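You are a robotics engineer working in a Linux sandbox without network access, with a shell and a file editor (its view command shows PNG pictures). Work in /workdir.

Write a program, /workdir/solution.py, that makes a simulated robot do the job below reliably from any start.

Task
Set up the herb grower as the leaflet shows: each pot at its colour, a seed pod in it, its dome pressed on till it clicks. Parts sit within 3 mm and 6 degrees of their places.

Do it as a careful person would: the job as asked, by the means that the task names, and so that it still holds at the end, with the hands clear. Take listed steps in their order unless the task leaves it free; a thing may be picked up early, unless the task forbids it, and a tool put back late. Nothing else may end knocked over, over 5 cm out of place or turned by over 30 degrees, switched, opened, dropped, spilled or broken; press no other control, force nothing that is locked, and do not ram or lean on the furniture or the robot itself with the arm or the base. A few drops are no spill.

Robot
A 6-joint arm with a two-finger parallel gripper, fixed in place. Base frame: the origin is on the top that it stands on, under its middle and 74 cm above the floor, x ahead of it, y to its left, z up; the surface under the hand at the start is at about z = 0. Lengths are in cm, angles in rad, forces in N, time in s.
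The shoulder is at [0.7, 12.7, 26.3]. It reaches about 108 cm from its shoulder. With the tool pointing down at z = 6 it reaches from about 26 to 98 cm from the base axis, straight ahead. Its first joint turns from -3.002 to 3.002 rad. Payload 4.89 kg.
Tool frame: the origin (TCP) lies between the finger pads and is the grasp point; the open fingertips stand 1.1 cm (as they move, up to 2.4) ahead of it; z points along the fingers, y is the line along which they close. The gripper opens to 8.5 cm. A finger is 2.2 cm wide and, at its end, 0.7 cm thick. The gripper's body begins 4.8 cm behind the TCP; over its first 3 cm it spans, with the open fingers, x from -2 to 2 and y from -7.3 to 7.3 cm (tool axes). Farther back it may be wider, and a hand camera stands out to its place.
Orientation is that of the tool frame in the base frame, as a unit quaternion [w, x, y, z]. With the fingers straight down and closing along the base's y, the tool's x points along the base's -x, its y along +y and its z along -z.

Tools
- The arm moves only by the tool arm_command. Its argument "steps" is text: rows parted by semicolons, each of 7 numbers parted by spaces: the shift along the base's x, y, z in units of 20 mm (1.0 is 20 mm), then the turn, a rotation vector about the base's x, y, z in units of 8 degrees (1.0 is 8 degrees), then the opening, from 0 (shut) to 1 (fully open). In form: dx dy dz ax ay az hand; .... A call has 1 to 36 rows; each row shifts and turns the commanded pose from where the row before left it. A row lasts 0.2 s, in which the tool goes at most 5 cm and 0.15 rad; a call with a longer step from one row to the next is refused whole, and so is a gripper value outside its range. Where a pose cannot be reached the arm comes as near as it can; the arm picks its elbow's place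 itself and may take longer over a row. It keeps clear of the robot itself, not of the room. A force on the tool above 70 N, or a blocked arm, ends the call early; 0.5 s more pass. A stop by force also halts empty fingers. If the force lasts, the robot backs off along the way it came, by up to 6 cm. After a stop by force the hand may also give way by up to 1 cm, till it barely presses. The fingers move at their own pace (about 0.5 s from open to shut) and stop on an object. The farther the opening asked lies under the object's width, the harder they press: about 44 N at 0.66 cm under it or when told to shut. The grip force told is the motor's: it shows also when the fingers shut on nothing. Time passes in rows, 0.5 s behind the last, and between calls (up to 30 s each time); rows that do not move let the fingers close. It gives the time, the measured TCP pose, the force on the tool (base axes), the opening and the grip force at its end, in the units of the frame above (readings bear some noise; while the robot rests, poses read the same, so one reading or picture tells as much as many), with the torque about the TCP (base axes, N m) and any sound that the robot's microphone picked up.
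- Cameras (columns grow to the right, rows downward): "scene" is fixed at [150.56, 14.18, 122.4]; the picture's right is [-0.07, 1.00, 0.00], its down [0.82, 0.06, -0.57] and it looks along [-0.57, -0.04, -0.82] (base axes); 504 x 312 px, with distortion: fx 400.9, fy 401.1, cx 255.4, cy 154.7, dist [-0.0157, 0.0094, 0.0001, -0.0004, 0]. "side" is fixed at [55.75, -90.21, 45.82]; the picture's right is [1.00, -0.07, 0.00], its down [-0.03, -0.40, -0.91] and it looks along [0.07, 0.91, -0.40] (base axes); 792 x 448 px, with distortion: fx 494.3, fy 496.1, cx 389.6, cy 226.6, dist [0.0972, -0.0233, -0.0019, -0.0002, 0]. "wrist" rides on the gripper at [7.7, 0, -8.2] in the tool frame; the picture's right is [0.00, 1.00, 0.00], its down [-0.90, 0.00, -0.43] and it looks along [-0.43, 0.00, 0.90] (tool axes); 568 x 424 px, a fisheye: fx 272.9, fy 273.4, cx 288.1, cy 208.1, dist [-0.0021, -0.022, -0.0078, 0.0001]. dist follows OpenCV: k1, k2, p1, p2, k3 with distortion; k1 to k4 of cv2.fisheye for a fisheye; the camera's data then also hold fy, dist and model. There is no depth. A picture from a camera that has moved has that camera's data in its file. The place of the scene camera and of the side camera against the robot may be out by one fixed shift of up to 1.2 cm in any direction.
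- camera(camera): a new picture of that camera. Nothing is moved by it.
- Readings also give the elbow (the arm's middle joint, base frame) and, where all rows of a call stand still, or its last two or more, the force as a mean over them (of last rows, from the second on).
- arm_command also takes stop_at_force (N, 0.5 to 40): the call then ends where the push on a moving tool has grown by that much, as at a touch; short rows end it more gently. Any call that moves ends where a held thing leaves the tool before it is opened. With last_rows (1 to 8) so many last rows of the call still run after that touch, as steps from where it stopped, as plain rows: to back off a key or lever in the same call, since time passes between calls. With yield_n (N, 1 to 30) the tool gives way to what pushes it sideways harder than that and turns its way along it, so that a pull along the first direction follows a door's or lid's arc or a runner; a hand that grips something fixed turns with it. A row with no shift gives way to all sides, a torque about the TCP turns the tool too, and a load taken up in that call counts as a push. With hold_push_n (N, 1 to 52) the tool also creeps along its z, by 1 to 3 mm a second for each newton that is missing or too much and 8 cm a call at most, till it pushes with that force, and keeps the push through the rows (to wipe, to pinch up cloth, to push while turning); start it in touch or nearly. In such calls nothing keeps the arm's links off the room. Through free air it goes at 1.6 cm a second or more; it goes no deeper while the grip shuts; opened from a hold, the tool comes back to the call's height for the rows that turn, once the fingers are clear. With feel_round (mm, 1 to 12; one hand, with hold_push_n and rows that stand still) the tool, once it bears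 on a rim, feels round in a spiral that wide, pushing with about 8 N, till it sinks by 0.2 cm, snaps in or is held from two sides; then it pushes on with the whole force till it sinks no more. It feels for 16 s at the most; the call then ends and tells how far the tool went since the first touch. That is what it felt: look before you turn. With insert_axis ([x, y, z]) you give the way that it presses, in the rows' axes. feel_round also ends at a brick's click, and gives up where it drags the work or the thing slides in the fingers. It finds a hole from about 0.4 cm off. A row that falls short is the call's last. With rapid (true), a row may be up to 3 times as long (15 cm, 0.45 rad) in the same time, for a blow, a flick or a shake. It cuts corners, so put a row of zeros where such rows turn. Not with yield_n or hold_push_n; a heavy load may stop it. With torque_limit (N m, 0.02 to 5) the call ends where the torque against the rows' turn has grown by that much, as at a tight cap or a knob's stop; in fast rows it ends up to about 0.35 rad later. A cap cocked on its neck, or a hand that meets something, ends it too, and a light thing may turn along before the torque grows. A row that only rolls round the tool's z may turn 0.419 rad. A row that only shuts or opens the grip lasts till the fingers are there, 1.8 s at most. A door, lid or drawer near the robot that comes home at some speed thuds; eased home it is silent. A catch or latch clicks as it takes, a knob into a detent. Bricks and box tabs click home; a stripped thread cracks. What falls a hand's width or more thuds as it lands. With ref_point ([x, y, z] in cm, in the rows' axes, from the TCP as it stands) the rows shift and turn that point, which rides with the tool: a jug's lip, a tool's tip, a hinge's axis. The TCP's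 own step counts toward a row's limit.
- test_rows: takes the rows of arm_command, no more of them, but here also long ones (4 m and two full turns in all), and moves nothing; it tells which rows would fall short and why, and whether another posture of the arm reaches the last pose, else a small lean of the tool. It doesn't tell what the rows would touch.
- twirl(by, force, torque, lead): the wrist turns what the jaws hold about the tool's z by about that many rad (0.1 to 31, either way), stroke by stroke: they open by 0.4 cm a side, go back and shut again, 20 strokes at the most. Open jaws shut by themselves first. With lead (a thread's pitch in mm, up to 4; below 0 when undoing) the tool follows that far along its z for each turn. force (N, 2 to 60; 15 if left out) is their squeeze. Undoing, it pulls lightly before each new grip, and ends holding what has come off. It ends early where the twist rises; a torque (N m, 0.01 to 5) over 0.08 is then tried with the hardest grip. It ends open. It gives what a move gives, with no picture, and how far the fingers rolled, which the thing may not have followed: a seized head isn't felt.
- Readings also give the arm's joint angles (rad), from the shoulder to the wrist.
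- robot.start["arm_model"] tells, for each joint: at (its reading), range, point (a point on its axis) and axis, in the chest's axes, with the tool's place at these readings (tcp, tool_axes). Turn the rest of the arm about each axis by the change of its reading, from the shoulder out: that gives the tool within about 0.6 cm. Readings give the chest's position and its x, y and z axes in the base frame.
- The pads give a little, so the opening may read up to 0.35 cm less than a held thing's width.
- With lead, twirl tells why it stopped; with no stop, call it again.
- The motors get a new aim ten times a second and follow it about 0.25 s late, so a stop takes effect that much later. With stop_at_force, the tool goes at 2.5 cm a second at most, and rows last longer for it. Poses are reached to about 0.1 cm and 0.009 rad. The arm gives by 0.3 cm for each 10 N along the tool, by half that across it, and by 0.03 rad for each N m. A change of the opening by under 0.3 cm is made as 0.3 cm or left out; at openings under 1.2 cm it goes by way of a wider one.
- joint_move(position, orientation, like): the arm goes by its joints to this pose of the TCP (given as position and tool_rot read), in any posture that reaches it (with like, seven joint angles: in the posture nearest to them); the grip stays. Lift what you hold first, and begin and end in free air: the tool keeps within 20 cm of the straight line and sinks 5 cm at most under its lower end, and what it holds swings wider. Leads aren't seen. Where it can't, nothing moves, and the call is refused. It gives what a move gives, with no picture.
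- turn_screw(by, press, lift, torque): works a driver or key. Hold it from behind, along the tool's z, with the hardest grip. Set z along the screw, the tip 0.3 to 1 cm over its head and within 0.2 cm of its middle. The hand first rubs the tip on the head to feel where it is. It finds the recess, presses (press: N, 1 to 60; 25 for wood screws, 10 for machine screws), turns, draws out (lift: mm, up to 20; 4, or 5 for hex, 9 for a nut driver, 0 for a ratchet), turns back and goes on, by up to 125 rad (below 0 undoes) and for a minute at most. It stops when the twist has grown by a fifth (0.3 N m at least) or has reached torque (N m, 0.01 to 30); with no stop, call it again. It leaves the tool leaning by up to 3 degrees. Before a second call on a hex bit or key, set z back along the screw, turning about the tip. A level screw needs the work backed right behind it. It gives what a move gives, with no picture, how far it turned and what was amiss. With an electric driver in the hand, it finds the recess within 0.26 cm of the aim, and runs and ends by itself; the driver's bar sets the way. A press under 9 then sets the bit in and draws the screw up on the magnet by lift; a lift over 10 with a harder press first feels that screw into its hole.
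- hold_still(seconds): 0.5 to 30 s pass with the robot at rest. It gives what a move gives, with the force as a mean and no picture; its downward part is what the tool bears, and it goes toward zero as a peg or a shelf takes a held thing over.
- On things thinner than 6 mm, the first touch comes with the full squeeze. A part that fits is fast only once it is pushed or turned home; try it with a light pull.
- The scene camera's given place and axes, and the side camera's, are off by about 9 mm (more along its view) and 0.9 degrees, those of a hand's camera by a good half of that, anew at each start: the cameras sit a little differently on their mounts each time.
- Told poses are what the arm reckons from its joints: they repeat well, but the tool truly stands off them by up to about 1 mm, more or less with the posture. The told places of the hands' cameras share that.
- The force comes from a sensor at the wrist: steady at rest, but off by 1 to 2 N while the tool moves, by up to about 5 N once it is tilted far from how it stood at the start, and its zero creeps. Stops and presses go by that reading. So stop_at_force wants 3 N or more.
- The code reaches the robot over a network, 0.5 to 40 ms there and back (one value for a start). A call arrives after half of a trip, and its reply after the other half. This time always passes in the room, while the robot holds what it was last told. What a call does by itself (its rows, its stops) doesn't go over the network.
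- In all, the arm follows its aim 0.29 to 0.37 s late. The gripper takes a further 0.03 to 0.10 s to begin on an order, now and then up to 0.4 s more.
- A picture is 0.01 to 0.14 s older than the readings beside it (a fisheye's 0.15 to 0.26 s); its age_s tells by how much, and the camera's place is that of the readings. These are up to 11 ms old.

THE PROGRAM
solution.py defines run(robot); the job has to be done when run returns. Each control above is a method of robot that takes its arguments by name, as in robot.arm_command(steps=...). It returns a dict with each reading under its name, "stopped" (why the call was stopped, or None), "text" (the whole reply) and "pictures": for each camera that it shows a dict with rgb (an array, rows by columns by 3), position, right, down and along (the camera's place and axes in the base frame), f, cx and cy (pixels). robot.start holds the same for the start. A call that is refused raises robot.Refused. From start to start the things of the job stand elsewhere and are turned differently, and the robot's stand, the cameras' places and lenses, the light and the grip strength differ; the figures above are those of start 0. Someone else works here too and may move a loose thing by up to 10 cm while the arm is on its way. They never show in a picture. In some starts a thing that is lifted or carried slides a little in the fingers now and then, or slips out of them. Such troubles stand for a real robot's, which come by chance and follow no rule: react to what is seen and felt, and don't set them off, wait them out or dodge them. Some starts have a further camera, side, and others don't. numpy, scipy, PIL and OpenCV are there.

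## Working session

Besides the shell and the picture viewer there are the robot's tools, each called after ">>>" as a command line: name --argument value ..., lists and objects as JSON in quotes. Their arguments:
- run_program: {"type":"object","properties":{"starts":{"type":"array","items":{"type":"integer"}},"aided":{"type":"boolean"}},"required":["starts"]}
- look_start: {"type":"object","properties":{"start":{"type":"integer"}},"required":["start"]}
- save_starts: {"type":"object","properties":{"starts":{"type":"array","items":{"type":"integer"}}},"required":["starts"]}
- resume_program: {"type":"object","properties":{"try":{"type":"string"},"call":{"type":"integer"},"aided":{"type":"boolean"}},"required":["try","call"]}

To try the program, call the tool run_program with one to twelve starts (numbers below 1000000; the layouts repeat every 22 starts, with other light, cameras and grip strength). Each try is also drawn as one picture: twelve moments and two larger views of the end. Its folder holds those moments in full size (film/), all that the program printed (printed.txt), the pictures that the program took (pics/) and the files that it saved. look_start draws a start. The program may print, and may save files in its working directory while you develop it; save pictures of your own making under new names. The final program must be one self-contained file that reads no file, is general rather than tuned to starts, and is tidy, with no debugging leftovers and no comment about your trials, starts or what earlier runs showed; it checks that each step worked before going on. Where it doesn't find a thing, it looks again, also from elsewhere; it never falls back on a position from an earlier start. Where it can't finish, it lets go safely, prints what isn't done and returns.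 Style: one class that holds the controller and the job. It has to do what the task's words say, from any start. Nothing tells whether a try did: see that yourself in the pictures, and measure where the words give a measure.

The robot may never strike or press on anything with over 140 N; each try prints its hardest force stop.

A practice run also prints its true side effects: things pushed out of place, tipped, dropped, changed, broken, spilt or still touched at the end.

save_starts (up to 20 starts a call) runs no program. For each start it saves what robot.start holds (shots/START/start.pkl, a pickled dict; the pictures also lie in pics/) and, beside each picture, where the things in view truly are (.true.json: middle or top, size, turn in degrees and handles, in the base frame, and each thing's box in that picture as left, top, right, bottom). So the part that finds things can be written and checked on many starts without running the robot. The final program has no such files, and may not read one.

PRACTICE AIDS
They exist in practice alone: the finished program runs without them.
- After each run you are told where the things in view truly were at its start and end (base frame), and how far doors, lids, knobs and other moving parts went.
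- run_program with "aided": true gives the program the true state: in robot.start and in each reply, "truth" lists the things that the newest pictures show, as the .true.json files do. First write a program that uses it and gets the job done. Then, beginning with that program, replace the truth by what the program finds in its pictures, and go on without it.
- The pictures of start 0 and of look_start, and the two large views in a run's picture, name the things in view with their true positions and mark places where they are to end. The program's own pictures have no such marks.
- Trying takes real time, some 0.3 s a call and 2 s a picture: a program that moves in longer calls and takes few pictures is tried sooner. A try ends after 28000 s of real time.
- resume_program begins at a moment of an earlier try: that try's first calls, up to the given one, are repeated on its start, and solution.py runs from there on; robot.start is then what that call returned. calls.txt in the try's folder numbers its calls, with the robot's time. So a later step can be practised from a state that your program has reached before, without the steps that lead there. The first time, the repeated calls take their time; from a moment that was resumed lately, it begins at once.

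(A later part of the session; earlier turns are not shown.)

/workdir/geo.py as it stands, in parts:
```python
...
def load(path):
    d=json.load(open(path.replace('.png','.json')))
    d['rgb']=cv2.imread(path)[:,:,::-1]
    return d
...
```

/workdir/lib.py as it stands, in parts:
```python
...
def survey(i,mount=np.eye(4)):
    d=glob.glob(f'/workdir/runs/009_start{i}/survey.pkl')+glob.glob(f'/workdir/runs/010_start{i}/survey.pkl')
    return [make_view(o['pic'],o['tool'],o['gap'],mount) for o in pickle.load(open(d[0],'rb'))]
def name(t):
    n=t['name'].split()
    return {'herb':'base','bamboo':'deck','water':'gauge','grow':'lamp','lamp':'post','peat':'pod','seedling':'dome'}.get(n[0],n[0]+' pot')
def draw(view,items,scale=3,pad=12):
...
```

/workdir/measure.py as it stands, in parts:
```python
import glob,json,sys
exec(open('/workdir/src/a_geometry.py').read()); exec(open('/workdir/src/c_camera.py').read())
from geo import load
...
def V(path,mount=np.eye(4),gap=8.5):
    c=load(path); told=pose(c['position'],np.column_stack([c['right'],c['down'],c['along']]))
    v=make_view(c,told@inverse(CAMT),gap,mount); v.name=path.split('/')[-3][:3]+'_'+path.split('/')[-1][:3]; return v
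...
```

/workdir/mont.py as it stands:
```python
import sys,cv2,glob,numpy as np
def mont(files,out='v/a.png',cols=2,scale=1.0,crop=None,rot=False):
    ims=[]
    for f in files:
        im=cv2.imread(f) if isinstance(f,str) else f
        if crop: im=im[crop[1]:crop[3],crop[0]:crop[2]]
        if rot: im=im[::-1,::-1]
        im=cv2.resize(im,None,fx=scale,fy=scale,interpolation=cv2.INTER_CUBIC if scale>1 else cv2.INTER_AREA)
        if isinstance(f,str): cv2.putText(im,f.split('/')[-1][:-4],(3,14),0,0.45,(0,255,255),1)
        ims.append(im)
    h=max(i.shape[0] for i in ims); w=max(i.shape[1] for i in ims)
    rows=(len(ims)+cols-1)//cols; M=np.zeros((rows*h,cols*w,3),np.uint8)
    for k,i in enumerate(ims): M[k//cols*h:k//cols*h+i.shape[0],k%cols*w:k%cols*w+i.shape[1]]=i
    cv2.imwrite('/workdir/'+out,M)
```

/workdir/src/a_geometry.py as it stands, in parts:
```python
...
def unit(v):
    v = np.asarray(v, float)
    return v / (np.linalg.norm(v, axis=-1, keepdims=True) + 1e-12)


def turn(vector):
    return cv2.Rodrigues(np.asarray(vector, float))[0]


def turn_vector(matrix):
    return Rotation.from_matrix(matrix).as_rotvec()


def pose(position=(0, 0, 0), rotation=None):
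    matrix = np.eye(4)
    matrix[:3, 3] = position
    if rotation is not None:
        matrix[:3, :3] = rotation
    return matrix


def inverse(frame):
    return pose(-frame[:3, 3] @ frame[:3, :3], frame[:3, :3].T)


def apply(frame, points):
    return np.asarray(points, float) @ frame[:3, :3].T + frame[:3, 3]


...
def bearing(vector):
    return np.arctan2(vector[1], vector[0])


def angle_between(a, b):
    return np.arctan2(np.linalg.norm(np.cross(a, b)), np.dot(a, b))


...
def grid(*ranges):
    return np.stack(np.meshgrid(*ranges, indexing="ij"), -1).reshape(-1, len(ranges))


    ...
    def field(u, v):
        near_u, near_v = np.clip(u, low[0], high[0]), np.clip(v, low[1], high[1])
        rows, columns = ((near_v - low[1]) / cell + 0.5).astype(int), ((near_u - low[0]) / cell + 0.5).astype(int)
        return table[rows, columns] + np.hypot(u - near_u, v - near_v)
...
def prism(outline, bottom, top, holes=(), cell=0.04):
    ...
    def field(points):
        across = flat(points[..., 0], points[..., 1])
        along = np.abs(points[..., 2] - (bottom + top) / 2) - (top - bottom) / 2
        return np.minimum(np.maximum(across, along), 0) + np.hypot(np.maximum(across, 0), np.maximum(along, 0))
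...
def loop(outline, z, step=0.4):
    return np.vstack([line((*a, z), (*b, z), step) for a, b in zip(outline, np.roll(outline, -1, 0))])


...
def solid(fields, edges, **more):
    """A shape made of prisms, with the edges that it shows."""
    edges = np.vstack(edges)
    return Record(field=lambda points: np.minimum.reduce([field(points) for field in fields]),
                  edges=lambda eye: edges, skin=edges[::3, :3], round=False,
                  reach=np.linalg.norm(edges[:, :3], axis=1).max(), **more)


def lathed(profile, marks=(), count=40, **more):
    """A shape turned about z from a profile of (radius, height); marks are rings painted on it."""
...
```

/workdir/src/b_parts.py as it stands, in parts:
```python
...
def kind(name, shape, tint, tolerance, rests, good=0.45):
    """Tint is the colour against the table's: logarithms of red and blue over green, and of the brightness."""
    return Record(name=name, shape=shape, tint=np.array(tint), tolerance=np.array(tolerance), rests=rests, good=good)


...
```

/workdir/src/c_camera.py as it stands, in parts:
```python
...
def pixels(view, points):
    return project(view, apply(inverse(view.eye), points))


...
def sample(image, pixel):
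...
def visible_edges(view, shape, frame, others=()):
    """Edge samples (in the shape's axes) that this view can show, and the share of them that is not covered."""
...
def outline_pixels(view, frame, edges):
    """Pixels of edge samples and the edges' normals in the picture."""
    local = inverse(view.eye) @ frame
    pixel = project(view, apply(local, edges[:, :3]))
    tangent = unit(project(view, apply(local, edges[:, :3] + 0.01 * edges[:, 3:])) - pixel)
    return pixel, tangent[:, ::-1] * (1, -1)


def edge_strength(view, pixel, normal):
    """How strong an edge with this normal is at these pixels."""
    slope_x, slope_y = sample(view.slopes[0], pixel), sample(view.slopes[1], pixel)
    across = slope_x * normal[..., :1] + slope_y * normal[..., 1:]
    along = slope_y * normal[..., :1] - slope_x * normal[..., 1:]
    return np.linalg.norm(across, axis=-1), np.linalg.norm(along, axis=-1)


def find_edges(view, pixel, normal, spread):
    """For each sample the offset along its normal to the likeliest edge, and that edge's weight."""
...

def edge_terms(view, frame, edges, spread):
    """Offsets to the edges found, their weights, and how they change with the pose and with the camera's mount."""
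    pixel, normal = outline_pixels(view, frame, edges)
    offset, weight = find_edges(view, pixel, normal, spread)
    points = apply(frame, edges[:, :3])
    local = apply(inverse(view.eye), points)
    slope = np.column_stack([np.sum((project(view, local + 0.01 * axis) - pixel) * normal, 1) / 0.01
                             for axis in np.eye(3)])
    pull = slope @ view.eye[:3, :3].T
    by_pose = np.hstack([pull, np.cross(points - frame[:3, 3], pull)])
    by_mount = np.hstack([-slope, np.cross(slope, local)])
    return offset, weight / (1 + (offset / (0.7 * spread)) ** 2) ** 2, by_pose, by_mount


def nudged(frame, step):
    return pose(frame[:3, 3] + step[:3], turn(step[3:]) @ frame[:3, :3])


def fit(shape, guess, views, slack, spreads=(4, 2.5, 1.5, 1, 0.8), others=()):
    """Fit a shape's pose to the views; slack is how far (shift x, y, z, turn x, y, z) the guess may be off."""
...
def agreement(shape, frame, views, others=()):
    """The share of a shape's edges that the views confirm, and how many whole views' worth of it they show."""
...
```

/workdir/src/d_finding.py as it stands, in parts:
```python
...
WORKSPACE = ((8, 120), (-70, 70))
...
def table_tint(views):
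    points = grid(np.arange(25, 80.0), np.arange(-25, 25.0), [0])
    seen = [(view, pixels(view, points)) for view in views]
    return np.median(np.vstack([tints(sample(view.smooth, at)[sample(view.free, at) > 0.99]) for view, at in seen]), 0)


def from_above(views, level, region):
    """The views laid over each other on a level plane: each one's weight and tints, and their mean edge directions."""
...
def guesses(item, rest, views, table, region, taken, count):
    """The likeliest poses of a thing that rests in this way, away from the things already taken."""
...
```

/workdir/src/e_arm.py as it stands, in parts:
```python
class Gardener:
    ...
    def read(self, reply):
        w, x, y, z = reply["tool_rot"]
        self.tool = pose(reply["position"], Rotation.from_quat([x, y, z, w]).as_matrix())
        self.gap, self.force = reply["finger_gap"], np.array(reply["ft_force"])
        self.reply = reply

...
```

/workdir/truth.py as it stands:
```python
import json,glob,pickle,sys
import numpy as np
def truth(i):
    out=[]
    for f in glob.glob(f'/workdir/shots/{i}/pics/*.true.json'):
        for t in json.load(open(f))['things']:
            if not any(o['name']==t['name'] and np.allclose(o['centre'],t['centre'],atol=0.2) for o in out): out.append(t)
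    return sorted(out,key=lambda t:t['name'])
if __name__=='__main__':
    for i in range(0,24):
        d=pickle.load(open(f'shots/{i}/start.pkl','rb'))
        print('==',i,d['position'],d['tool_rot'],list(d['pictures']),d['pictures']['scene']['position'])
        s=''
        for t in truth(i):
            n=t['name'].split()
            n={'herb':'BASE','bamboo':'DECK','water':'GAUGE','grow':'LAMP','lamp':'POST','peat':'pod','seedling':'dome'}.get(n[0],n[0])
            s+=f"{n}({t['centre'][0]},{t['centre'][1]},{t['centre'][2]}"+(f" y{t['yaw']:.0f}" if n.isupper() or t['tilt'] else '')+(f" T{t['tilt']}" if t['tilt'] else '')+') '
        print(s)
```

```bash
cd /workdir && cat >> src/d_finding.py <<'E'


def thing(item, frame, shape=None, **more):
    shape = shape or item.shape
    return Record(kind=item, shape=shape, pose=frame, middle=apply(frame, shape.skin)[:, 2].mean(), **more)


def best_views(views, point, count):
    """The views that show this point nearest and most squarely."""
    def worth(view):
        sight = point - view.eye[:3, 3]
        return (sample(view.free, pixels(view, point[None]))[0] > 0.99) * np.dot(unit(sight), view.eye[:3, 2]) / np.dot(sight, sight)
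    return [view for view in sorted(views, key=worth, reverse=True)[:count] if worth(view) > 0]


def centre_of(shape, frame):
    return apply(frame, (shape.skin.min(0) + shape.skin.max(0)) / 2)


def find(item, views, table, region, taken, count=1):
    """The best matches for a kind of thing in the views, each with the share of its edges that they confirm."""
    matches = []
    for rest in item.rests:
        for merit, guess in guesses(item, rest, views, table, region, taken, count + 1):
            near = best_views(views, centre_of(rest.shape, guess), 5)
            lean = 0.1 if rest.shape.round else 0.03
            match = fit(rest.shape, guess, near, (1, 1, 0.5, lean, lean, 0.15), (3, 2, 1.3, 0.9), taken)
            matches.append(thing(item, match.pose, rest.shape, score=match.score, merit=merit, shown=match.shown))
    found = []
    for match in sorted(matches, key=lambda match: -match.score * match.merit ** 0.3):
        middle = centre_of(match.shape, match.pose)
        if all(np.linalg.norm(middle - centre_of(other.shape, other.pose)) > 2.8 for other in found):
            found.append(match)
    return found


def heaps(views, table, taken):
    """Large coloured things that are not part of the kit, as blocks to keep clear of."""
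    plan = from_above(views, 4, WORKSPACE)
    gaudy = sum(weight * (np.linalg.norm((tint - table)[..., :2] - (-0.07, 0.08), axis=-1) > 0.4)
                for weight, tint in plan.layers) > 0.5
    for other in taken:
        gaudy &= other.shape.field(apply(inverse(other.pose), plan.points)) > 2
    found = []
    solid_parts = cv2.morphologyEx(np.uint8(gaudy), cv2.MORPH_OPEN, np.ones((17, 17)))
    count, labels = cv2.connectedComponents(np.uint8(gaudy) & cv2.dilate(solid_parts, np.ones((13, 13))))
    for label in range(1, count):
        outline = cv2.convexHull(plan.points[labels == label][:, :2].copy())[:, 0]
        middle = outline.mean(0)
        shape = solid([prism(outline - middle, 0, 11, cell=0.2)], [loop(outline - middle, z, 1) for z in (0, 11)])
        found.append(thing(Record(name="heap", shape=shape), pose([*middle, 0])))
    return found


def calibrate(views, things, mount):
    """How the hand camera truly sits, from things that lie level and were seen from many sides."""
    for spread in (6, 4, 3, 2, 2, 1.5, 1.5, 1, 1, 0.8, 0.8):
        size = 6 + 6 * len(things)
        matrix, vector = np.diag(1 / np.square([1, 1, 1, 0.02, 0.02, 0.02] + [1, 1, 1, 0.002, 0.002, 0.1] * len(things))), np.zeros(size)
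        matrix[8, 8], vector[8] = 1e4, -1e4 * things[0].pose[2, 3]
        for k, seen in enumerate(things):
            index = np.r_[0:6, 6 + 6 * k:12 + 6 * k]
            vector[index[9:11]] = np.cross(seen.pose[:3, 2], Z)[:2] * matrix[index[9], index[9]]
            for view in views:
                edges = visible_edges(view, seen.shape, seen.pose)[0]
                if len(edges):
                    offset, weight, by_pose, by_mount = edge_terms(view, seen.pose, edges, spread)
                    terms = np.hstack([by_mount, by_pose])
                    weighted = terms.T * weight / (3 * spread) ** 2
                    matrix[np.ix_(index, index)] += weighted @ terms
                    vector[index] += weighted @ offset
        step = np.linalg.solve(matrix, vector).reshape(-1, 6)
        mount = mount @ pose(step[0, :3], turn(step[0, 3:]))
        for seen, change in zip(things, step[1:]):
            seen.pose = nudged(seen.pose, change)
        for view in views:
            view.eye = view.told @ mount
    return mount
E
cat > t3.py <<'E'
from lib import *
K=kit()
def err(f,T):
    c=centre_of(f.kind.shape,f.pose); ts=[t for t in T if name(t)==f.kind.name]
    if not ts: return f'@{c.round(0)}'
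    t=min(ts,key=lambda t:np.linalg.norm(c-t['centre'])); d=c-t['centre']
    tilt=np.degrees(angle_between(f.pose[:3,2],Z))
    if np.linalg.norm(d)>3: return f'@{c.round(0)}t{tilt:.0f}'
    s=f'[{d[0]:.2f} {d[1]:.2f} {d[2]:.2f}]'
    if abs(tilt-t['tilt'])>2: s+=f't{tilt:.0f}/{t["tilt"]}'
    if f.kind.name in('base','deck','lamp'): s+=f'y{(np.degrees(bearing(f.pose[:3,0]))-t["yaw"]+180)%360-180:.1f}'
    return s
if __name__=='__main__':
  for i in map(int,sys.argv[1:]):
    t0=time.time(); vs=survey(i); tb=table_tint(vs); T=truth(i); taken=[]
    for n in ('base','deck'): taken+=find(K[n],vs[:10],tb,WORKSPACE,taken)[:1]
    m=calibrate(vs,taken,np.eye(4)); np.save(f'v/mount{i}.npy',m)
    print('==',i,m[:3,3].round(2),np.degrees(turn_vector(m[:3,:3])).round(2),[(err(f,T),round(agreement(f.shape,f.pose,vs)[0],2)) for f in taken])
    for n in ['leaflet','heap','lamp','post','gauge','green pot','purple pot','yellow pot','red pot','pod','dome']:
        if n=='heap':
            h=heaps(vs,tb,taken); taken+=h; print(' heap',[(x.pose[:2,3].round(0).tolist(),round(x.shape.reach)) for x in h],end=';'); continue
        c=4 if n in('pod','dome') else 1
        f=find(K[n],vs,tb,WORKSPACE,taken,c); taken+=f[:c]
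        print(' ',n,' '.join(f'{err(x,T)}{x.score:.2f}/{x.merit:.2f}' for x in f[:c]),'|',' '.join(f'{x.score:.2f}/{x.merit:.2f}' for x in f[c:c+1]),end=';')
    print(f' {time.time()-t0:.0f}s',flush=True)
    pickle.dump([(x.kind.name,x.pose) for x in taken],open(f'v/found{i}.pkl','wb'))
E
export OMP_NUM_THREADS=1 OPENBLAS_NUM_THREADS=1; (python3 t3.py 0 1 2 > v/o1.txt 2>&1 &  python3 t3.py 4 9 13 > v/o2.txt 2>&1; wait); cat v/o1.txt v/o2.txt | sed 's/np.float64//g'
```

```text
== 0 [-0.12 -0.04 -0.01] [-0.15 -0.28 -0.2 ] [('[-0.05 0.07 -0.00]y0.3', (0.74)), ('[-0.09 0.01 0.04]y-0.4', (0.72))]
  leaflet @[69. 49. 13.]0.86/0.53 | ; heap [([36.0, 28.0], 16), ([40.0, 18.0], 11)];  lamp [-0.15 0.01 0.11]y-0.50.69/0.73 | 0.47/0.66;  post [-0.22 -0.05 0.06]0.66/0.68 | ;  gauge @[77. 44.  1.]t890.50/0.34 | 0.51/0.32;  green pot [-0.06 0.04 -0.05]0.58/0.48 | 0.54/0.04;  purple pot [-0.09 0.08 -0.06]0.53/0.66 | 0.59/0.05;  yellow pot [0.19 0.55 -0.31]t4/00.41/0.41 | 0.52/0.08;  red pot [0.03 0.07 -0.04]0.59/0.49 | 0.22/0.04;  pod [0.00 0.09 0.02]0.82/0.44 [0.01 0.13 0.13]0.77/0.50 [-0.06 0.11 -0.01]0.78/0.46 [-0.02 0.06 0.05]0.74/0.45 | 0.30/0.17;  dome [-0.05 0.10 -0.29]0.55/0.43 [-0.08 -0.18 -0.44]t4/00.47/0.43 [0.10 -0.12 -0.40]t3/00.46/0.38 @[ 42. -34.   2.]t20.40/0.37 | 0.15/0.13; 28s
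== 1 [-0.22 -0.06 -1.06] [0.54 0.24 0.15] [('[0.35 -0.46 -0.00]y-0.6', (0.48)), ('[0.58 -0.19 -0.15]y0.3', (0.62))]
  leaflet @[58. 34. 13.]0.72/0.43 | ; heap [([27.0, 16.0], 15)];  lamp [0.60 -0.13 -0.17]y-0.10.69/0.59 | 0.51/0.52;  post [0.52 -0.05 -0.08]0.66/0.70 | ;  gauge @[ 19. -29.   1.]t890.26/0.30 | 0.23/0.30;  green pot [0.28 -0.73 -0.57]t2/00.57/0.47 | 0.45/0.04;  purple pot [0.33 -0.52 -0.05]0.51/0.55 | 0.54/0.05;  yellow pot [0.02 -0.13 -0.53]t3/00.45/0.31 | 0.27/0.18;  red pot [0.32 -0.74 -0.50]0.55/0.43 | 0.36/0.05;  pod [0.27 -0.75 -0.48]t2/00.68/0.39 [0.34 -0.57 -0.26]0.66/0.34 [0.34 -0.65 -0.32]0.60/0.35 [0.06 -0.61 0.05]0.45/0.40 | 0.26/0.33;  dome [0.07 -0.93 -1.00]t3/00.54/0.56 [0.02 -0.72 -0.73]t2/00.50/0.52 @[ 30. -46.   2.]t30.47/0.52 [0.17 -0.83 -0.65]0.45/0.52 | 0.16/0.10; 28s
== 2 [-0.24 -0.06  0.93] [ 0.01 -0.05 -0.13] [('[0.02 -0.00 -0.00]y-0.0', (0.77)), ('[-0.00 -0.05 0.02]y0.3', (0.77))]
  leaflet @[63. 42. 13.]0.85/0.51 | 0.48/0.36; heap [([29.0, 19.0], 17)];  lamp [-0.04 -0.01 0.06]y0.20.74/0.73 | 0.54/0.62;  post [-0.01 -0.09 -0.02]0.68/0.83 | ;  gauge [-0.07 -0.11 0.04]0.51/0.38 | 0.51/0.35;  green pot [0.08 -0.05 -0.07]0.58/0.51 | 0.63/0.05;  purple pot [-0.09 -0.06 0.16]t3/00.52/0.69 | 0.59/0.05;  yellow pot [0.10 0.01 -0.24]t5/00.51/0.37 | 0.31/0.07;  red pot [-0.00 -0.08 -0.08]0.63/0.51 | 0.35/0.04;  pod [0.02 -0.08 -0.00]0.84/0.45 [0.05 -0.08 -0.04]0.83/0.43 [0.01 -0.06 -0.02]0.80/0.42 [0.08 -0.09 -0.05]0.74/0.49 | 0.26/0.17;  dome [0.08 -0.38 -0.48]t3/00.47/0.45 @[ 34. -38.   2.]t30.46/0.47 [0.06 -0.22 -0.40]0.44/0.51 [-0.03 -0.36 -0.54]t2/00.46/0.44 | 0.14/0.10; 28s
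== 4 [ 0.33 -0.43  0.19] [-0.01  0.04  0.02] [('[-0.03 -0.05 -0.00]y-0.4', (0.72)), ('[-0.05 -0.05 0.01]y-0.0', (0.71))]
  leaflet @[67. 44. 14.]0.64/0.52 | ; heap [([35.0, 27.0], 17), ([43.0, 21.0], 11)];  lamp [-0.14 -0.12 0.05]y-0.20.67/0.67 | 0.46/0.59;  post [-0.11 -0.11 -0.06]0.67/0.68 | ;  gauge @[75. 40.  1.]t880.51/0.32 | 0.20/0.35;  green pot [0.04 -0.16 -0.20]0.52/0.49 | 0.51/0.05;  purple pot [-0.23 0.10 0.34]0.52/0.61 | 0.61/0.05;  yellow pot [-0.23 -0.05 -0.42]0.51/0.35 | 0.34/0.07;  red pot [0.01 -0.03 -0.04]t3/00.55/0.49 | 0.23/0.03;  pod [0.00 -0.07 0.03]0.77/0.40 [0.06 -0.04 -0.04]0.77/0.37 [-0.03 -0.13 -0.00]0.73/0.38 [0.01 0.04 0.08]0.70/0.37 | 0.37/0.25;  dome [0.18 -0.12 -0.31]t7/130.48/0.45 @[ 45. -38.   2.]t20.46/0.43 [0.03 -0.36 -0.58]t3/00.46/0.40 [-0.13 -0.48 -0.52]0.43/0.40 | 0.16/0.09; 27s
== 9 [ 0.34  0.12 -0.8 ] [ 0.6  -0.06  0.71] [('[0.04 -0.31 -0.00]y-0.1', (0.64)), ('[0.09 -0.41 -0.14]y-0.7', (0.57))]
  leaflet @[74. 46. 13.]0.67/0.37 | 0.23/0.32; heap [([35.0, 28.0], 16), ([31.0, 20.0], 11)];  lamp [0.08 -0.38 0.01]y-0.80.55/0.54 | 0.39/0.48;  post [0.02 -0.50 -0.04]0.50/0.51 | ;  gauge @[82. 41.  1.]t890.55/0.31 | 0.20/0.32;  green pot [-0.07 -0.41 -0.14]0.48/0.52 | 0.46/0.05;  purple pot [-0.22 -0.44 -0.07]t3/00.49/0.59 | 0.49/0.05;  yellow pot [-0.11 -0.33 -0.17]0.52/0.34 | 0.31/0.07;  red pot [-0.04 -0.45 -0.12]0.52/0.50 | 0.31/0.04;  pod [-0.07 -0.35 -0.13]0.67/0.42 [-0.11 -0.33 -0.16]0.68/0.35 [-0.10 -0.29 -0.07]0.56/0.43 [0.04 -0.21 0.23]0.55/0.37 | 0.22/0.14;  dome [-0.13 -0.53 -0.36]t2/00.51/0.43 [-0.20 -0.50 -0.21]t2/00.47/0.52 [-0.25 -0.55 -0.46]t3/00.43/0.39 @[ 42. -34.   2.]t10.38/0.37 | 0.16/0.10; 27s
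== 13 [ 0.23 -0.07 -0.14] [-0.31  0.14 -0.09] [('[-0.07 -0.03 -0.00]y-0.0', (0.79)), ('[-0.08 -0.02 0.03]y-0.4', (0.8))]
  leaflet @[63. 41. 14.]0.81/0.52 | 0.31/0.31; heap [];  lamp [-0.08 0.01 0.07]y-0.30.74/0.68 | 0.53/0.60;  post [-0.18 0.00 0.02]0.68/0.65 | ;  gauge @[71. 36.  1.]t890.53/0.32 | 0.32/0.32;  green pot [0.09 0.00 -0.23]0.56/0.51 | 0.54/0.05;  purple pot [0.00 0.00 0.10]0.63/0.63 | 0.64/0.05;  yellow pot [-0.01 0.09 -0.19]t5/00.54/0.33 | 0.18/0.36;  red pot [-0.03 -0.05 -0.05]0.64/0.46 | 0.18/0.05;  pod [-0.02 0.00 0.02]0.85/0.44 [0.01 -0.02 -0.01]0.85/0.37 [-0.03 0.00 0.02]0.72/0.39 [-0.05 0.05 0.00]0.66/0.53 | 0.23/0.28;  dome [0.06 -0.07 -0.06]t3/00.51/0.57 @[ 35. -40.   2.]t40.52/0.47 [-0.08 -0.19 -0.67]t3/00.53/0.42 [0.07 -0.30 -0.53]t3/00.50/0.43 | 0.10/0.25; 27s
```

```bash
cd /workdir && python3 - <<'E'
s=open('src/c_camera.py').read()
s=s.replace('''def edge_terms(view, frame, edges, spread):
    """Offsets to the edges found, their weights, and how they change with the pose and with the camera's mount."""
    pixel, normal = outline_pixels(view, frame, edges)
    offset, weight = find_edges(view, pixel, normal, spread)
''','''def best_shift(view, pixel, normal, spread):
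    """The shift in the picture that lays a whole outline best on the edges there."""
    every = len(pixel) // 250 + 1
    shifts = grid(*[np.linspace(-2 * spread, 2 * spread, 21)] * 2)
    across, along = edge_strength(view, pixel[::every] + shifts[:, None], normal[::every])
    clear = np.maximum(across - along, 0)
    return shifts[np.argmax(np.mean(clear / (clear + 6), 1) * np.exp(-np.sum(shifts ** 2, 1) / (6 * spread) ** 2))]


def edge_terms(view, frame, edges, spread):
    """Offsets to the edges found, their weights, and how they change with the pose and with the camera's mount."""
    pixel, normal = outline_pixels(view, frame, edges)
    if spread > 3:
        offset, weight = normal @ best_shift(view, pixel, normal, spread), np.ones(len(pixel))
    else:
        offset, weight = find_edges(view, pixel, normal, spread)
        weight = weight / (1 + (offset / (0.7 * spread)) ** 2) ** 2
''').replace("return offset, weight / (1 + (offset / (0.7 * spread)) ** 2) ** 2, by_pose, by_mount","return offset, weight, by_pose, by_mount")
open('src/c_camera.py','w').write(s)
s=open('src/d_finding.py').read()
s=s.replace("(6, 4, 3, 2, 2, 1.5, 1.5, 1, 1, 0.8, 0.8)","(6, 5, 4, 3.1, 2, 2, 1.5, 1.5, 1, 1, 1, 0.8, 0.8)").replace("weight / (3 * spread) ** 2","weight / 4")
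open('src/d_finding.py','w').write(s)
E
cat > t4.py <<'E'
from t3 import *
for i in map(int,sys.argv[1:]):
    t0=time.time(); vs=survey(i); tb=table_tint(vs); T=truth(i); taken=[]
    for n in ('base','deck'): taken+=find(K[n],vs[:10],tb,WORKSPACE,taken)[:1]
    m=calibrate(vs,taken,np.eye(4)); np.save(f'v/mount{i}.npy',m)
    print('==',i,m[:3,3].round(2),np.degrees(turn_vector(m[:3,:3])).round(2),[(err(f,T),round(agreement(f.shape,f.pose,vs)[0],2)) for f in taken],f'{time.time()-t0:.0f}s',flush=True)
E
cat > par.sh <<'E'
#!/bin/bash
# par.sh script.py a b c ... : split the arguments over two processes
export OMP_NUM_THREADS=1 OPENBLAS_NUM_THREADS=1; s=$1; shift; a=(); b=(); k=0
for x in "$@"; do if ((k++ % 2)); then b+=($x); else a+=($x); fi; done
python3 $s "${a[@]}" > v/o1.txt 2>&1 & python3 $s "${b[@]}" > v/o2.txt 2>&1; wait; cat v/o1.txt v/o2.txt | sed 's/np.float64//g;s/np.float32//g'
E
chmod +x par.sh; ./par.sh t4.py $(seq 0 21)
```

```text
== 0 [-0.12 -0.04 -0.01] [-0.15 -0.27 -0.19] [('[-0.05 0.07 -0.00]y0.3', (0.75)), ('[-0.09 0.01 0.03]y-0.4', (0.72))] 6s
== 2 [-0.24 -0.06  0.93] [ 0.01 -0.05 -0.13] [('[0.02 -0.00 -0.00]y-0.0', (0.77)), ('[-0.00 -0.05 0.02]y0.3', (0.77))] 6s
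== 4 [ 0.33 -0.43  0.19] [-0.01  0.04  0.02] [('[-0.03 -0.05 -0.00]y-0.4', (0.72)), ('[-0.05 -0.05 0.01]y-0.0', (0.71))] 6s
== 6 [ 0.42 -0.33 -1.46] [-0.38 -0.04  0.05] [('[0.11 0.06 -0.00]y0.2', (0.72)), ('[0.05 0.09 0.06]y-0.0', (0.69))] 7s
== 8 [ 0.28  0.55 -0.16] [ 0.27 -0.13  0.  ] [('[0.02 0.08 -0.00]y0.3', (0.74)), ('[0.01 -0.02 0.07]y0.0', (0.73))] 7s
== 10 [ 0.21 -0.31 -0.04] [-0.21  0.2   0.1 ] [('[-0.01 -0.04 -0.00]y-0.0', (0.73)), ('[-0.04 0.01 0.02]y-0.4', (0.74))] 7s
== 12 [ 0.33 -0.2   0.82] [-0.62 -0.48  0.16] [('[-0.08 0.04 -0.00]y0.3', (0.7)), ('[-0.15 -0.05 0.07]y-0.0', (0.68))] 6s
== 14 [0.03 0.11 0.01] [ 0.01 -0.11 -0.01] [('[-0.09 -0.05 -0.00]y0.2', (0.78)), ('[-0.11 -0.03 -0.06]y-0.4', (0.77))] 7s
== 16 [0.29 0.14 1.03] [ 0.15  0.29 -0.41] [('[0.04 0.04 -0.00]y0.1', (0.79)), ('[0.05 0.00 0.02]y0.0', (0.75))] 7s
== 18 [-0.34  0.37 -0.4 ] [-0.18  0.23 -0.37] [('[0.04 -0.03 -0.00]y0.3', (0.72)), ('[-0.01 -0.07 -0.02]y0.2', (0.67))] 7s
== 20 [-0.28 -0.33 -0.44] [ 0.21 -0.17 -0.42] [('[-0.05 -0.09 -0.00]y-0.4', (0.76)), ('[-0.05 -0.22 0.01]y0.0', (0.76))] 6s
== 1 [ 0.34 -0.53 -1.2 ] [ 0.46 -0.03 -0.1 ] [('[0.02 -0.01 -0.00]y-0.1', (0.76)), ('[0.07 0.06 0.06]y0.5', (0.75))] 6s
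== 3 [-0.01  0.07 -0.22] [ 0.4  -0.53 -0.37] [('[0.07 0.01 -0.00]y0.0', (0.75)), ('[0.04 -0.07 -0.00]y-0.2', (0.75))] 6s
== 5 [ 0.42 -0.46  0.15] [ 0.06 -0.08  0.35] [('[0.10 0.02 -0.00]y0.3', (0.79)), ('[-0.02 0.09 0.05]y0.2', (0.8))] 6s
== 7 [0.25 0.14 0.42] [-0.67  0.69 -0.46] [('[-0.12 -0.03 -0.00]y0.0', (0.76)), ('[-0.13 -0.12 -0.01]y0.4', (0.73))] 7s
== 9 [ 0.63 -0.03 -0.87] [0.44 0.09 0.46] [('[-0.05 0.04 -0.00]y0.1', (0.72)), ('[-0.07 0.01 0.10]y-0.4', (0.63))] 6s
== 11 [-0.17 -0.07 -1.18] [-0.13 -0.15 -0.55] [('[-0.08 0.01 -0.00]y0.0', (0.74)), ('[-0.07 -0.06 0.02]y-0.2', (0.71))] 6s
== 13 [ 0.23 -0.07 -0.14] [-0.31  0.14 -0.09] [('[-0.07 -0.03 -0.00]y-0.0', (0.79)), ('[-0.08 -0.02 0.03]y-0.4', (0.8))] 7s
== 15 [-0.24  0.11  1.24] [-0.56  0.29 -0.43] [('[-0.07 0.02 -0.00]y0.5', (0.77)), ('[-0.10 0.04 -0.01]y-0.2', (0.78))] 6s
== 17 [-0.02 -0.08 -0.49] [0.34 0.36 0.03] [('[0.05 -0.09 -0.00]y-0.3', (0.73)), ('[-0.07 -0.07 0.03]y-0.5', (0.69))] 6s
== 19 [ 0.05  0.23 -0.01] [-0.17  0.35 -0.66] [('[0.09 -0.05 -0.00]y-0.4', (0.76)), ('[0.13 -0.05 0.01]y0.1', (0.73))] 6s
== 21 [-0.02  0.33 -0.58] [-0.35  0.17  0.19] [('[0.08 -0.03 -0.00]y-0.0', (0.77)), ('[0.06 -0.09 0.02]y0.1', (0.74))] 6s
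```

```bash
cd /workdir && cat > t5.py <<'E'
from t3 import *
def crop(v,c,r=28,s=4):
    p=pixels(v,np.array([c]))[0]; return cv2.resize(cv2.getRectSubPix(v.rgb[:,:,::-1].copy(),(2*r,2*r),tuple(map(float,p))),None,fx=s,fy=s,interpolation=cv2.INTER_CUBIC)
if __name__=='__main__':
  ims=[]
  for i in (0,1,4,9,13,17):
    vs=survey(i,np.load(f'v/mount{i}.npy')); T=truth(i); c=np.array([t for t in T if name(t)=='gauge'][0]['centre'])
    b=best_views(vs,c,3); ims+=[crop(v,c) for v in b]+[np.zeros((9,9,3),np.uint8)]*(3-len(b))
  mont(ims,cols=6)
  from measure import V
  m=np.load('mount2.npy'); f=sorted(glob.glob('runs/007_start2/pics/*wrist.png'))[1:]
  vs=[V(x,m) for x in f[8:12]]
  mont([crop(v,(41.8,-44.9,2.5),55,4) for v in vs]+[draw(v,[(K['dome'].shape,pose([41.8,-44.9,.8]))],4,20) for v in vs],'v/b.png',cols=4)
E
python3 t5.py
```

```text
(no output)
```

View /workdir/v/a.png

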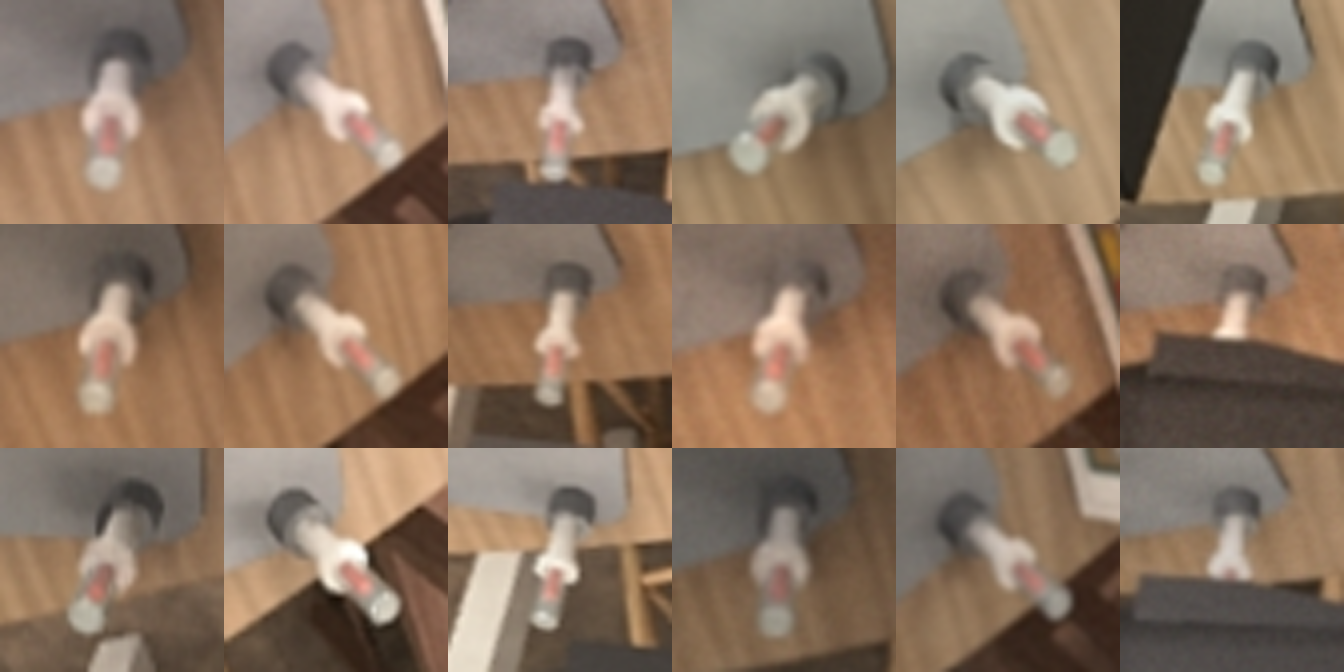

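View /workdir/v/b.png

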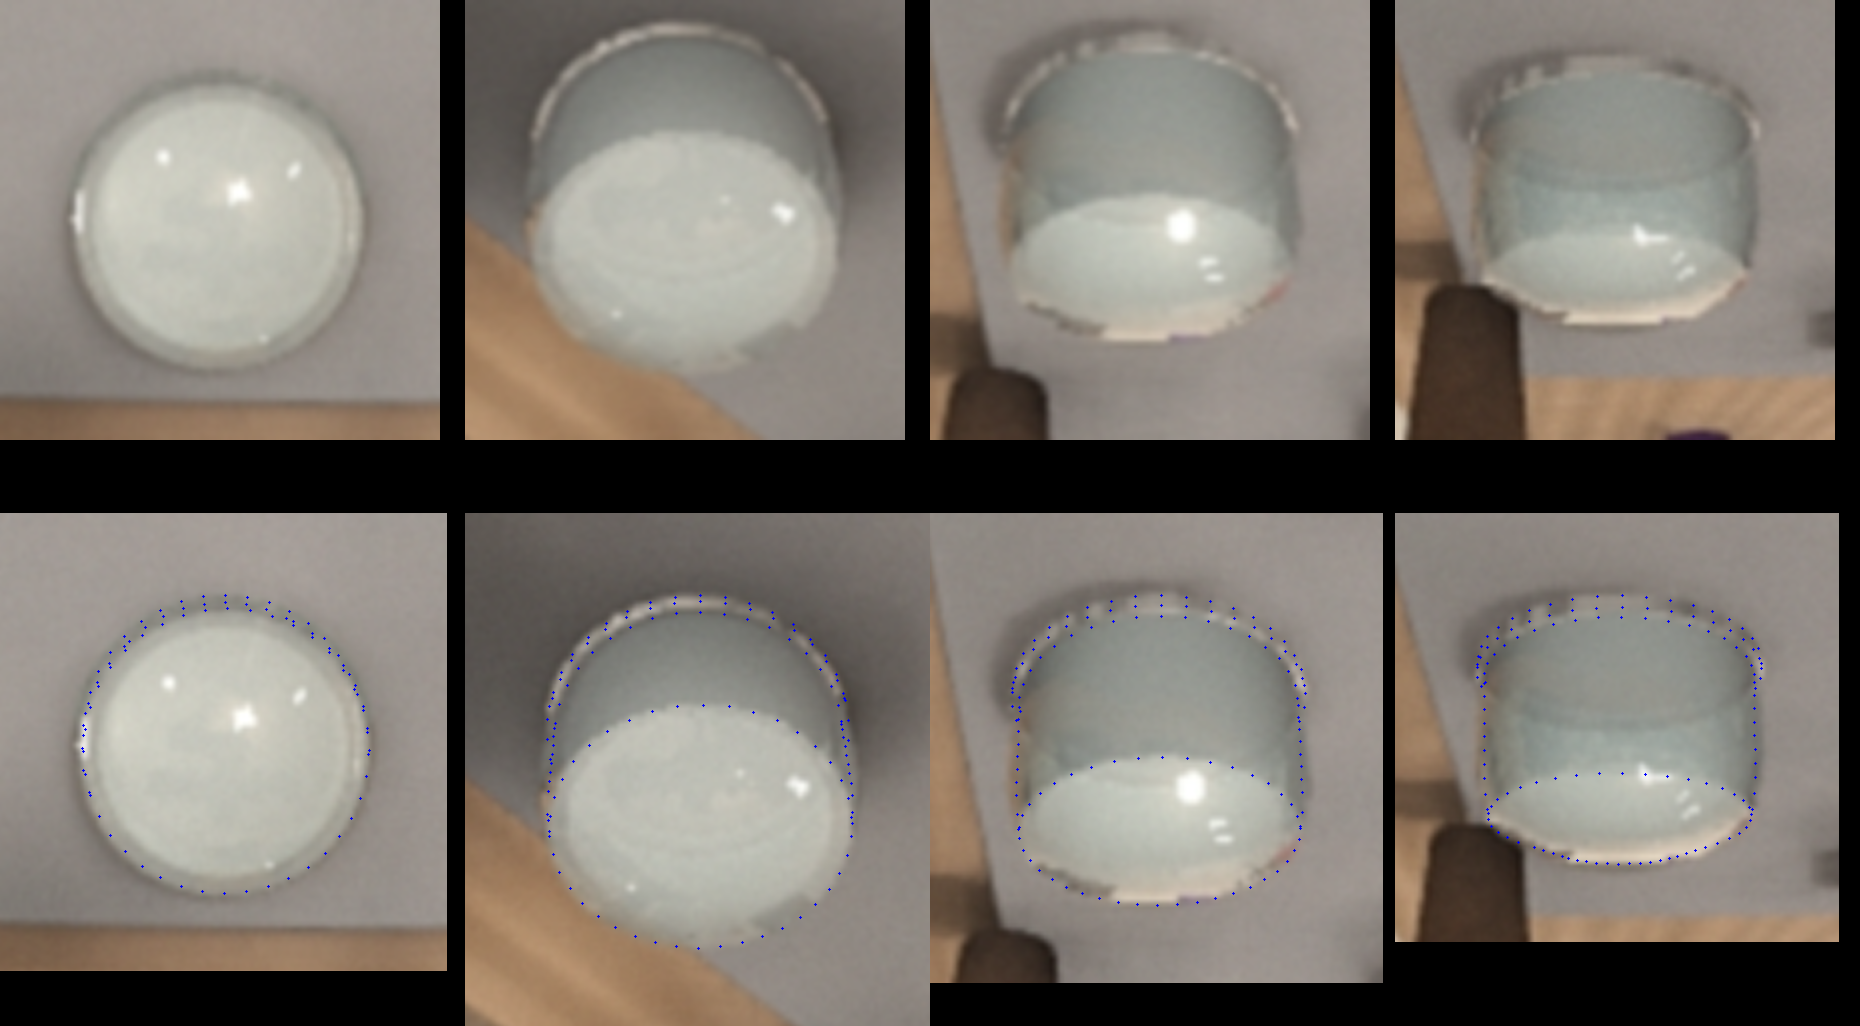

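```bash
cd /workdir && cat > t6.py <<'E'
from t5 import *
from measure import V
m=np.load('mount2.npy'); f=sorted(glob.glob('runs/007_start2/pics/*wrist.png'))[1:]
close=[V(x,m) for x in f[8:12]]
sets=[]
for i in (0,2,3,6,9,13):
    vs=survey(i,np.load(f'v/mount{i}.npy'))
    for t in truth(i):
        if name(t)=='dome' and t['tilt']==0: c=np.array(t['centre']); sets.append((best_views(vs,c,5),pose(c-(0,0,1.7))))
for prof,marks in [([(0,0),(2.43,0),(2.43,.2),(2.3,.3),(2.22,2.25),(2.14,2.77),(1.2,3.16),(0,3.4)],[]),
   ([(0,0),(2.4,0),(2.4,.25),(2.27,.25),(2.24,2.4),(2.02,2.75),(1.2,3.2),(0,3.4)],[(2.02,2.75)]),
   ([(0,0),(2.35,0),(2.35,.25),(2.24,.25),(2.24,2.4),(2.0,2.75),(1.2,3.2),(0,3.4)],[(2.0,2.75)]),
   ([(0,0),(2.35,0),(2.3,.2),(2.24,2.3),(2.05,2.7),(1.2,3.2),(0,3.4)],[(2.05,2.7)]),
   ([(0,0),(2.35,0),(2.3,.2),(2.24,2.3),(2.0,2.7),(1.2,3.2),(0,3.4)],[(2.0,2.7),(2.0,2.7)]),
   ([(0,0),(2.3,0.1),(2.24,2.3),(2.05,2.7),(1.2,3.2),(0,3.4)],[(2.05,2.7),(2.05,2.7)]),
   ]:
    sh=lathed(prof,marks); R=[]
    for vs,g in sets:
        r=fit(sh,g,vs,(1,1,.5,.1,.1,.1),(3,2,1.3,.9)); R.append([*(apply(r.pose,1.7*Z)-apply(g,1.7*Z)),r.score,np.degrees(angle_between(r.pose[:3,2],Z))])
    print(np.mean(R,0).round(2),np.std(R,0).round(2))
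    for vs in [close]+[[v] for v in close]:
        g=pose([41.8,-44.9,.8]); r=fit(sh,g,vs,(1,1,.5,.1,.1,.1),(3,2,1.3,.9)); print('    ',(apply(r.pose,1.7*Z)-apply(g,1.7*Z)).round(2),round(r.score,2),round(np.degrees(angle_between(r.pose[:3,2],Z))),end='')
    print()
E
python3 t6.py
```

```text
[ 0.03 -0.05 -0.15  0.49  2.2 ] [0.07 0.08 0.09 0.03 0.83]
     [-0.03 -0.03  0.  ] 0.53 0     [ 0.04 -0.08 -0.13] 0.7 2     [-0.04 -0.02  0.01] 0.61 0     [-0.03 -0.02 -0.  ] 0.45 0     [-0.07 -0.06  0.01] 0.41 1
[ 0.01 -0.05 -0.26  0.5   1.77] [0.06 0.08 0.08 0.03 0.67]
     [-0.06 -0.05 -0.01] 0.42 1     [ 0.06 -0.1  -0.39] 0.6 1     [-0.22 -0.01  0.31] 0.53 2     [-0.01 -0.1   0.05] 0.38 1     [-0.14 -0.14  0.02] 0.41 1
[ 0.02 -0.03 -0.25  0.51  1.58] [0.07 0.08 0.09 0.02 0.59]
     [-0.06 -0.01 -0.02] 0.4 2     [ 0.08 -0.12 -0.44] 0.68 2     [-0.28  0.    0.37] 0.5 2     [-0.02 -0.15  0.07] 0.4 1     [-0.22 -0.23  0.05] 0.41 1
[ 0.   -0.04 -0.22  0.55  1.75] [0.07 0.08 0.07 0.03 0.57]
     [-0.04 -0.09  0.02] 0.41 1     [ 0.08 -0.12 -0.33] 0.66 1     [-0.3  -0.03  0.46] 0.62 1     [-0.04 -0.15  0.12] 0.45 1     [-0.21 -0.22  0.06] 0.49 1
[-0.   -0.04 -0.22  0.61  1.38] [0.06 0.08 0.08 0.03 0.58]
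     [-0.1  -0.05 -0.01] 0.4 0     [ 0.07 -0.11 -0.33] 0.6 2     [-0.31 -0.03  0.45] 0.52 2     [-0.05 -0.16  0.1 ] 0.45 1     [-0.21 -0.2   0.06] 0.47 0
[ 0.   -0.01 -0.2   0.62  1.99] [0.06 0.08 0.07 0.03 0.74]
     [-0.02 -0.01  0.05] 0.42 2     [-0.02  0.    0.13] 0.48 1     [-0.21  0.02  0.35] 0.52 2     [ 0.   -0.04  0.05] 0.42 1     [-0.27 -0.33  0.11] 0.46 1
```

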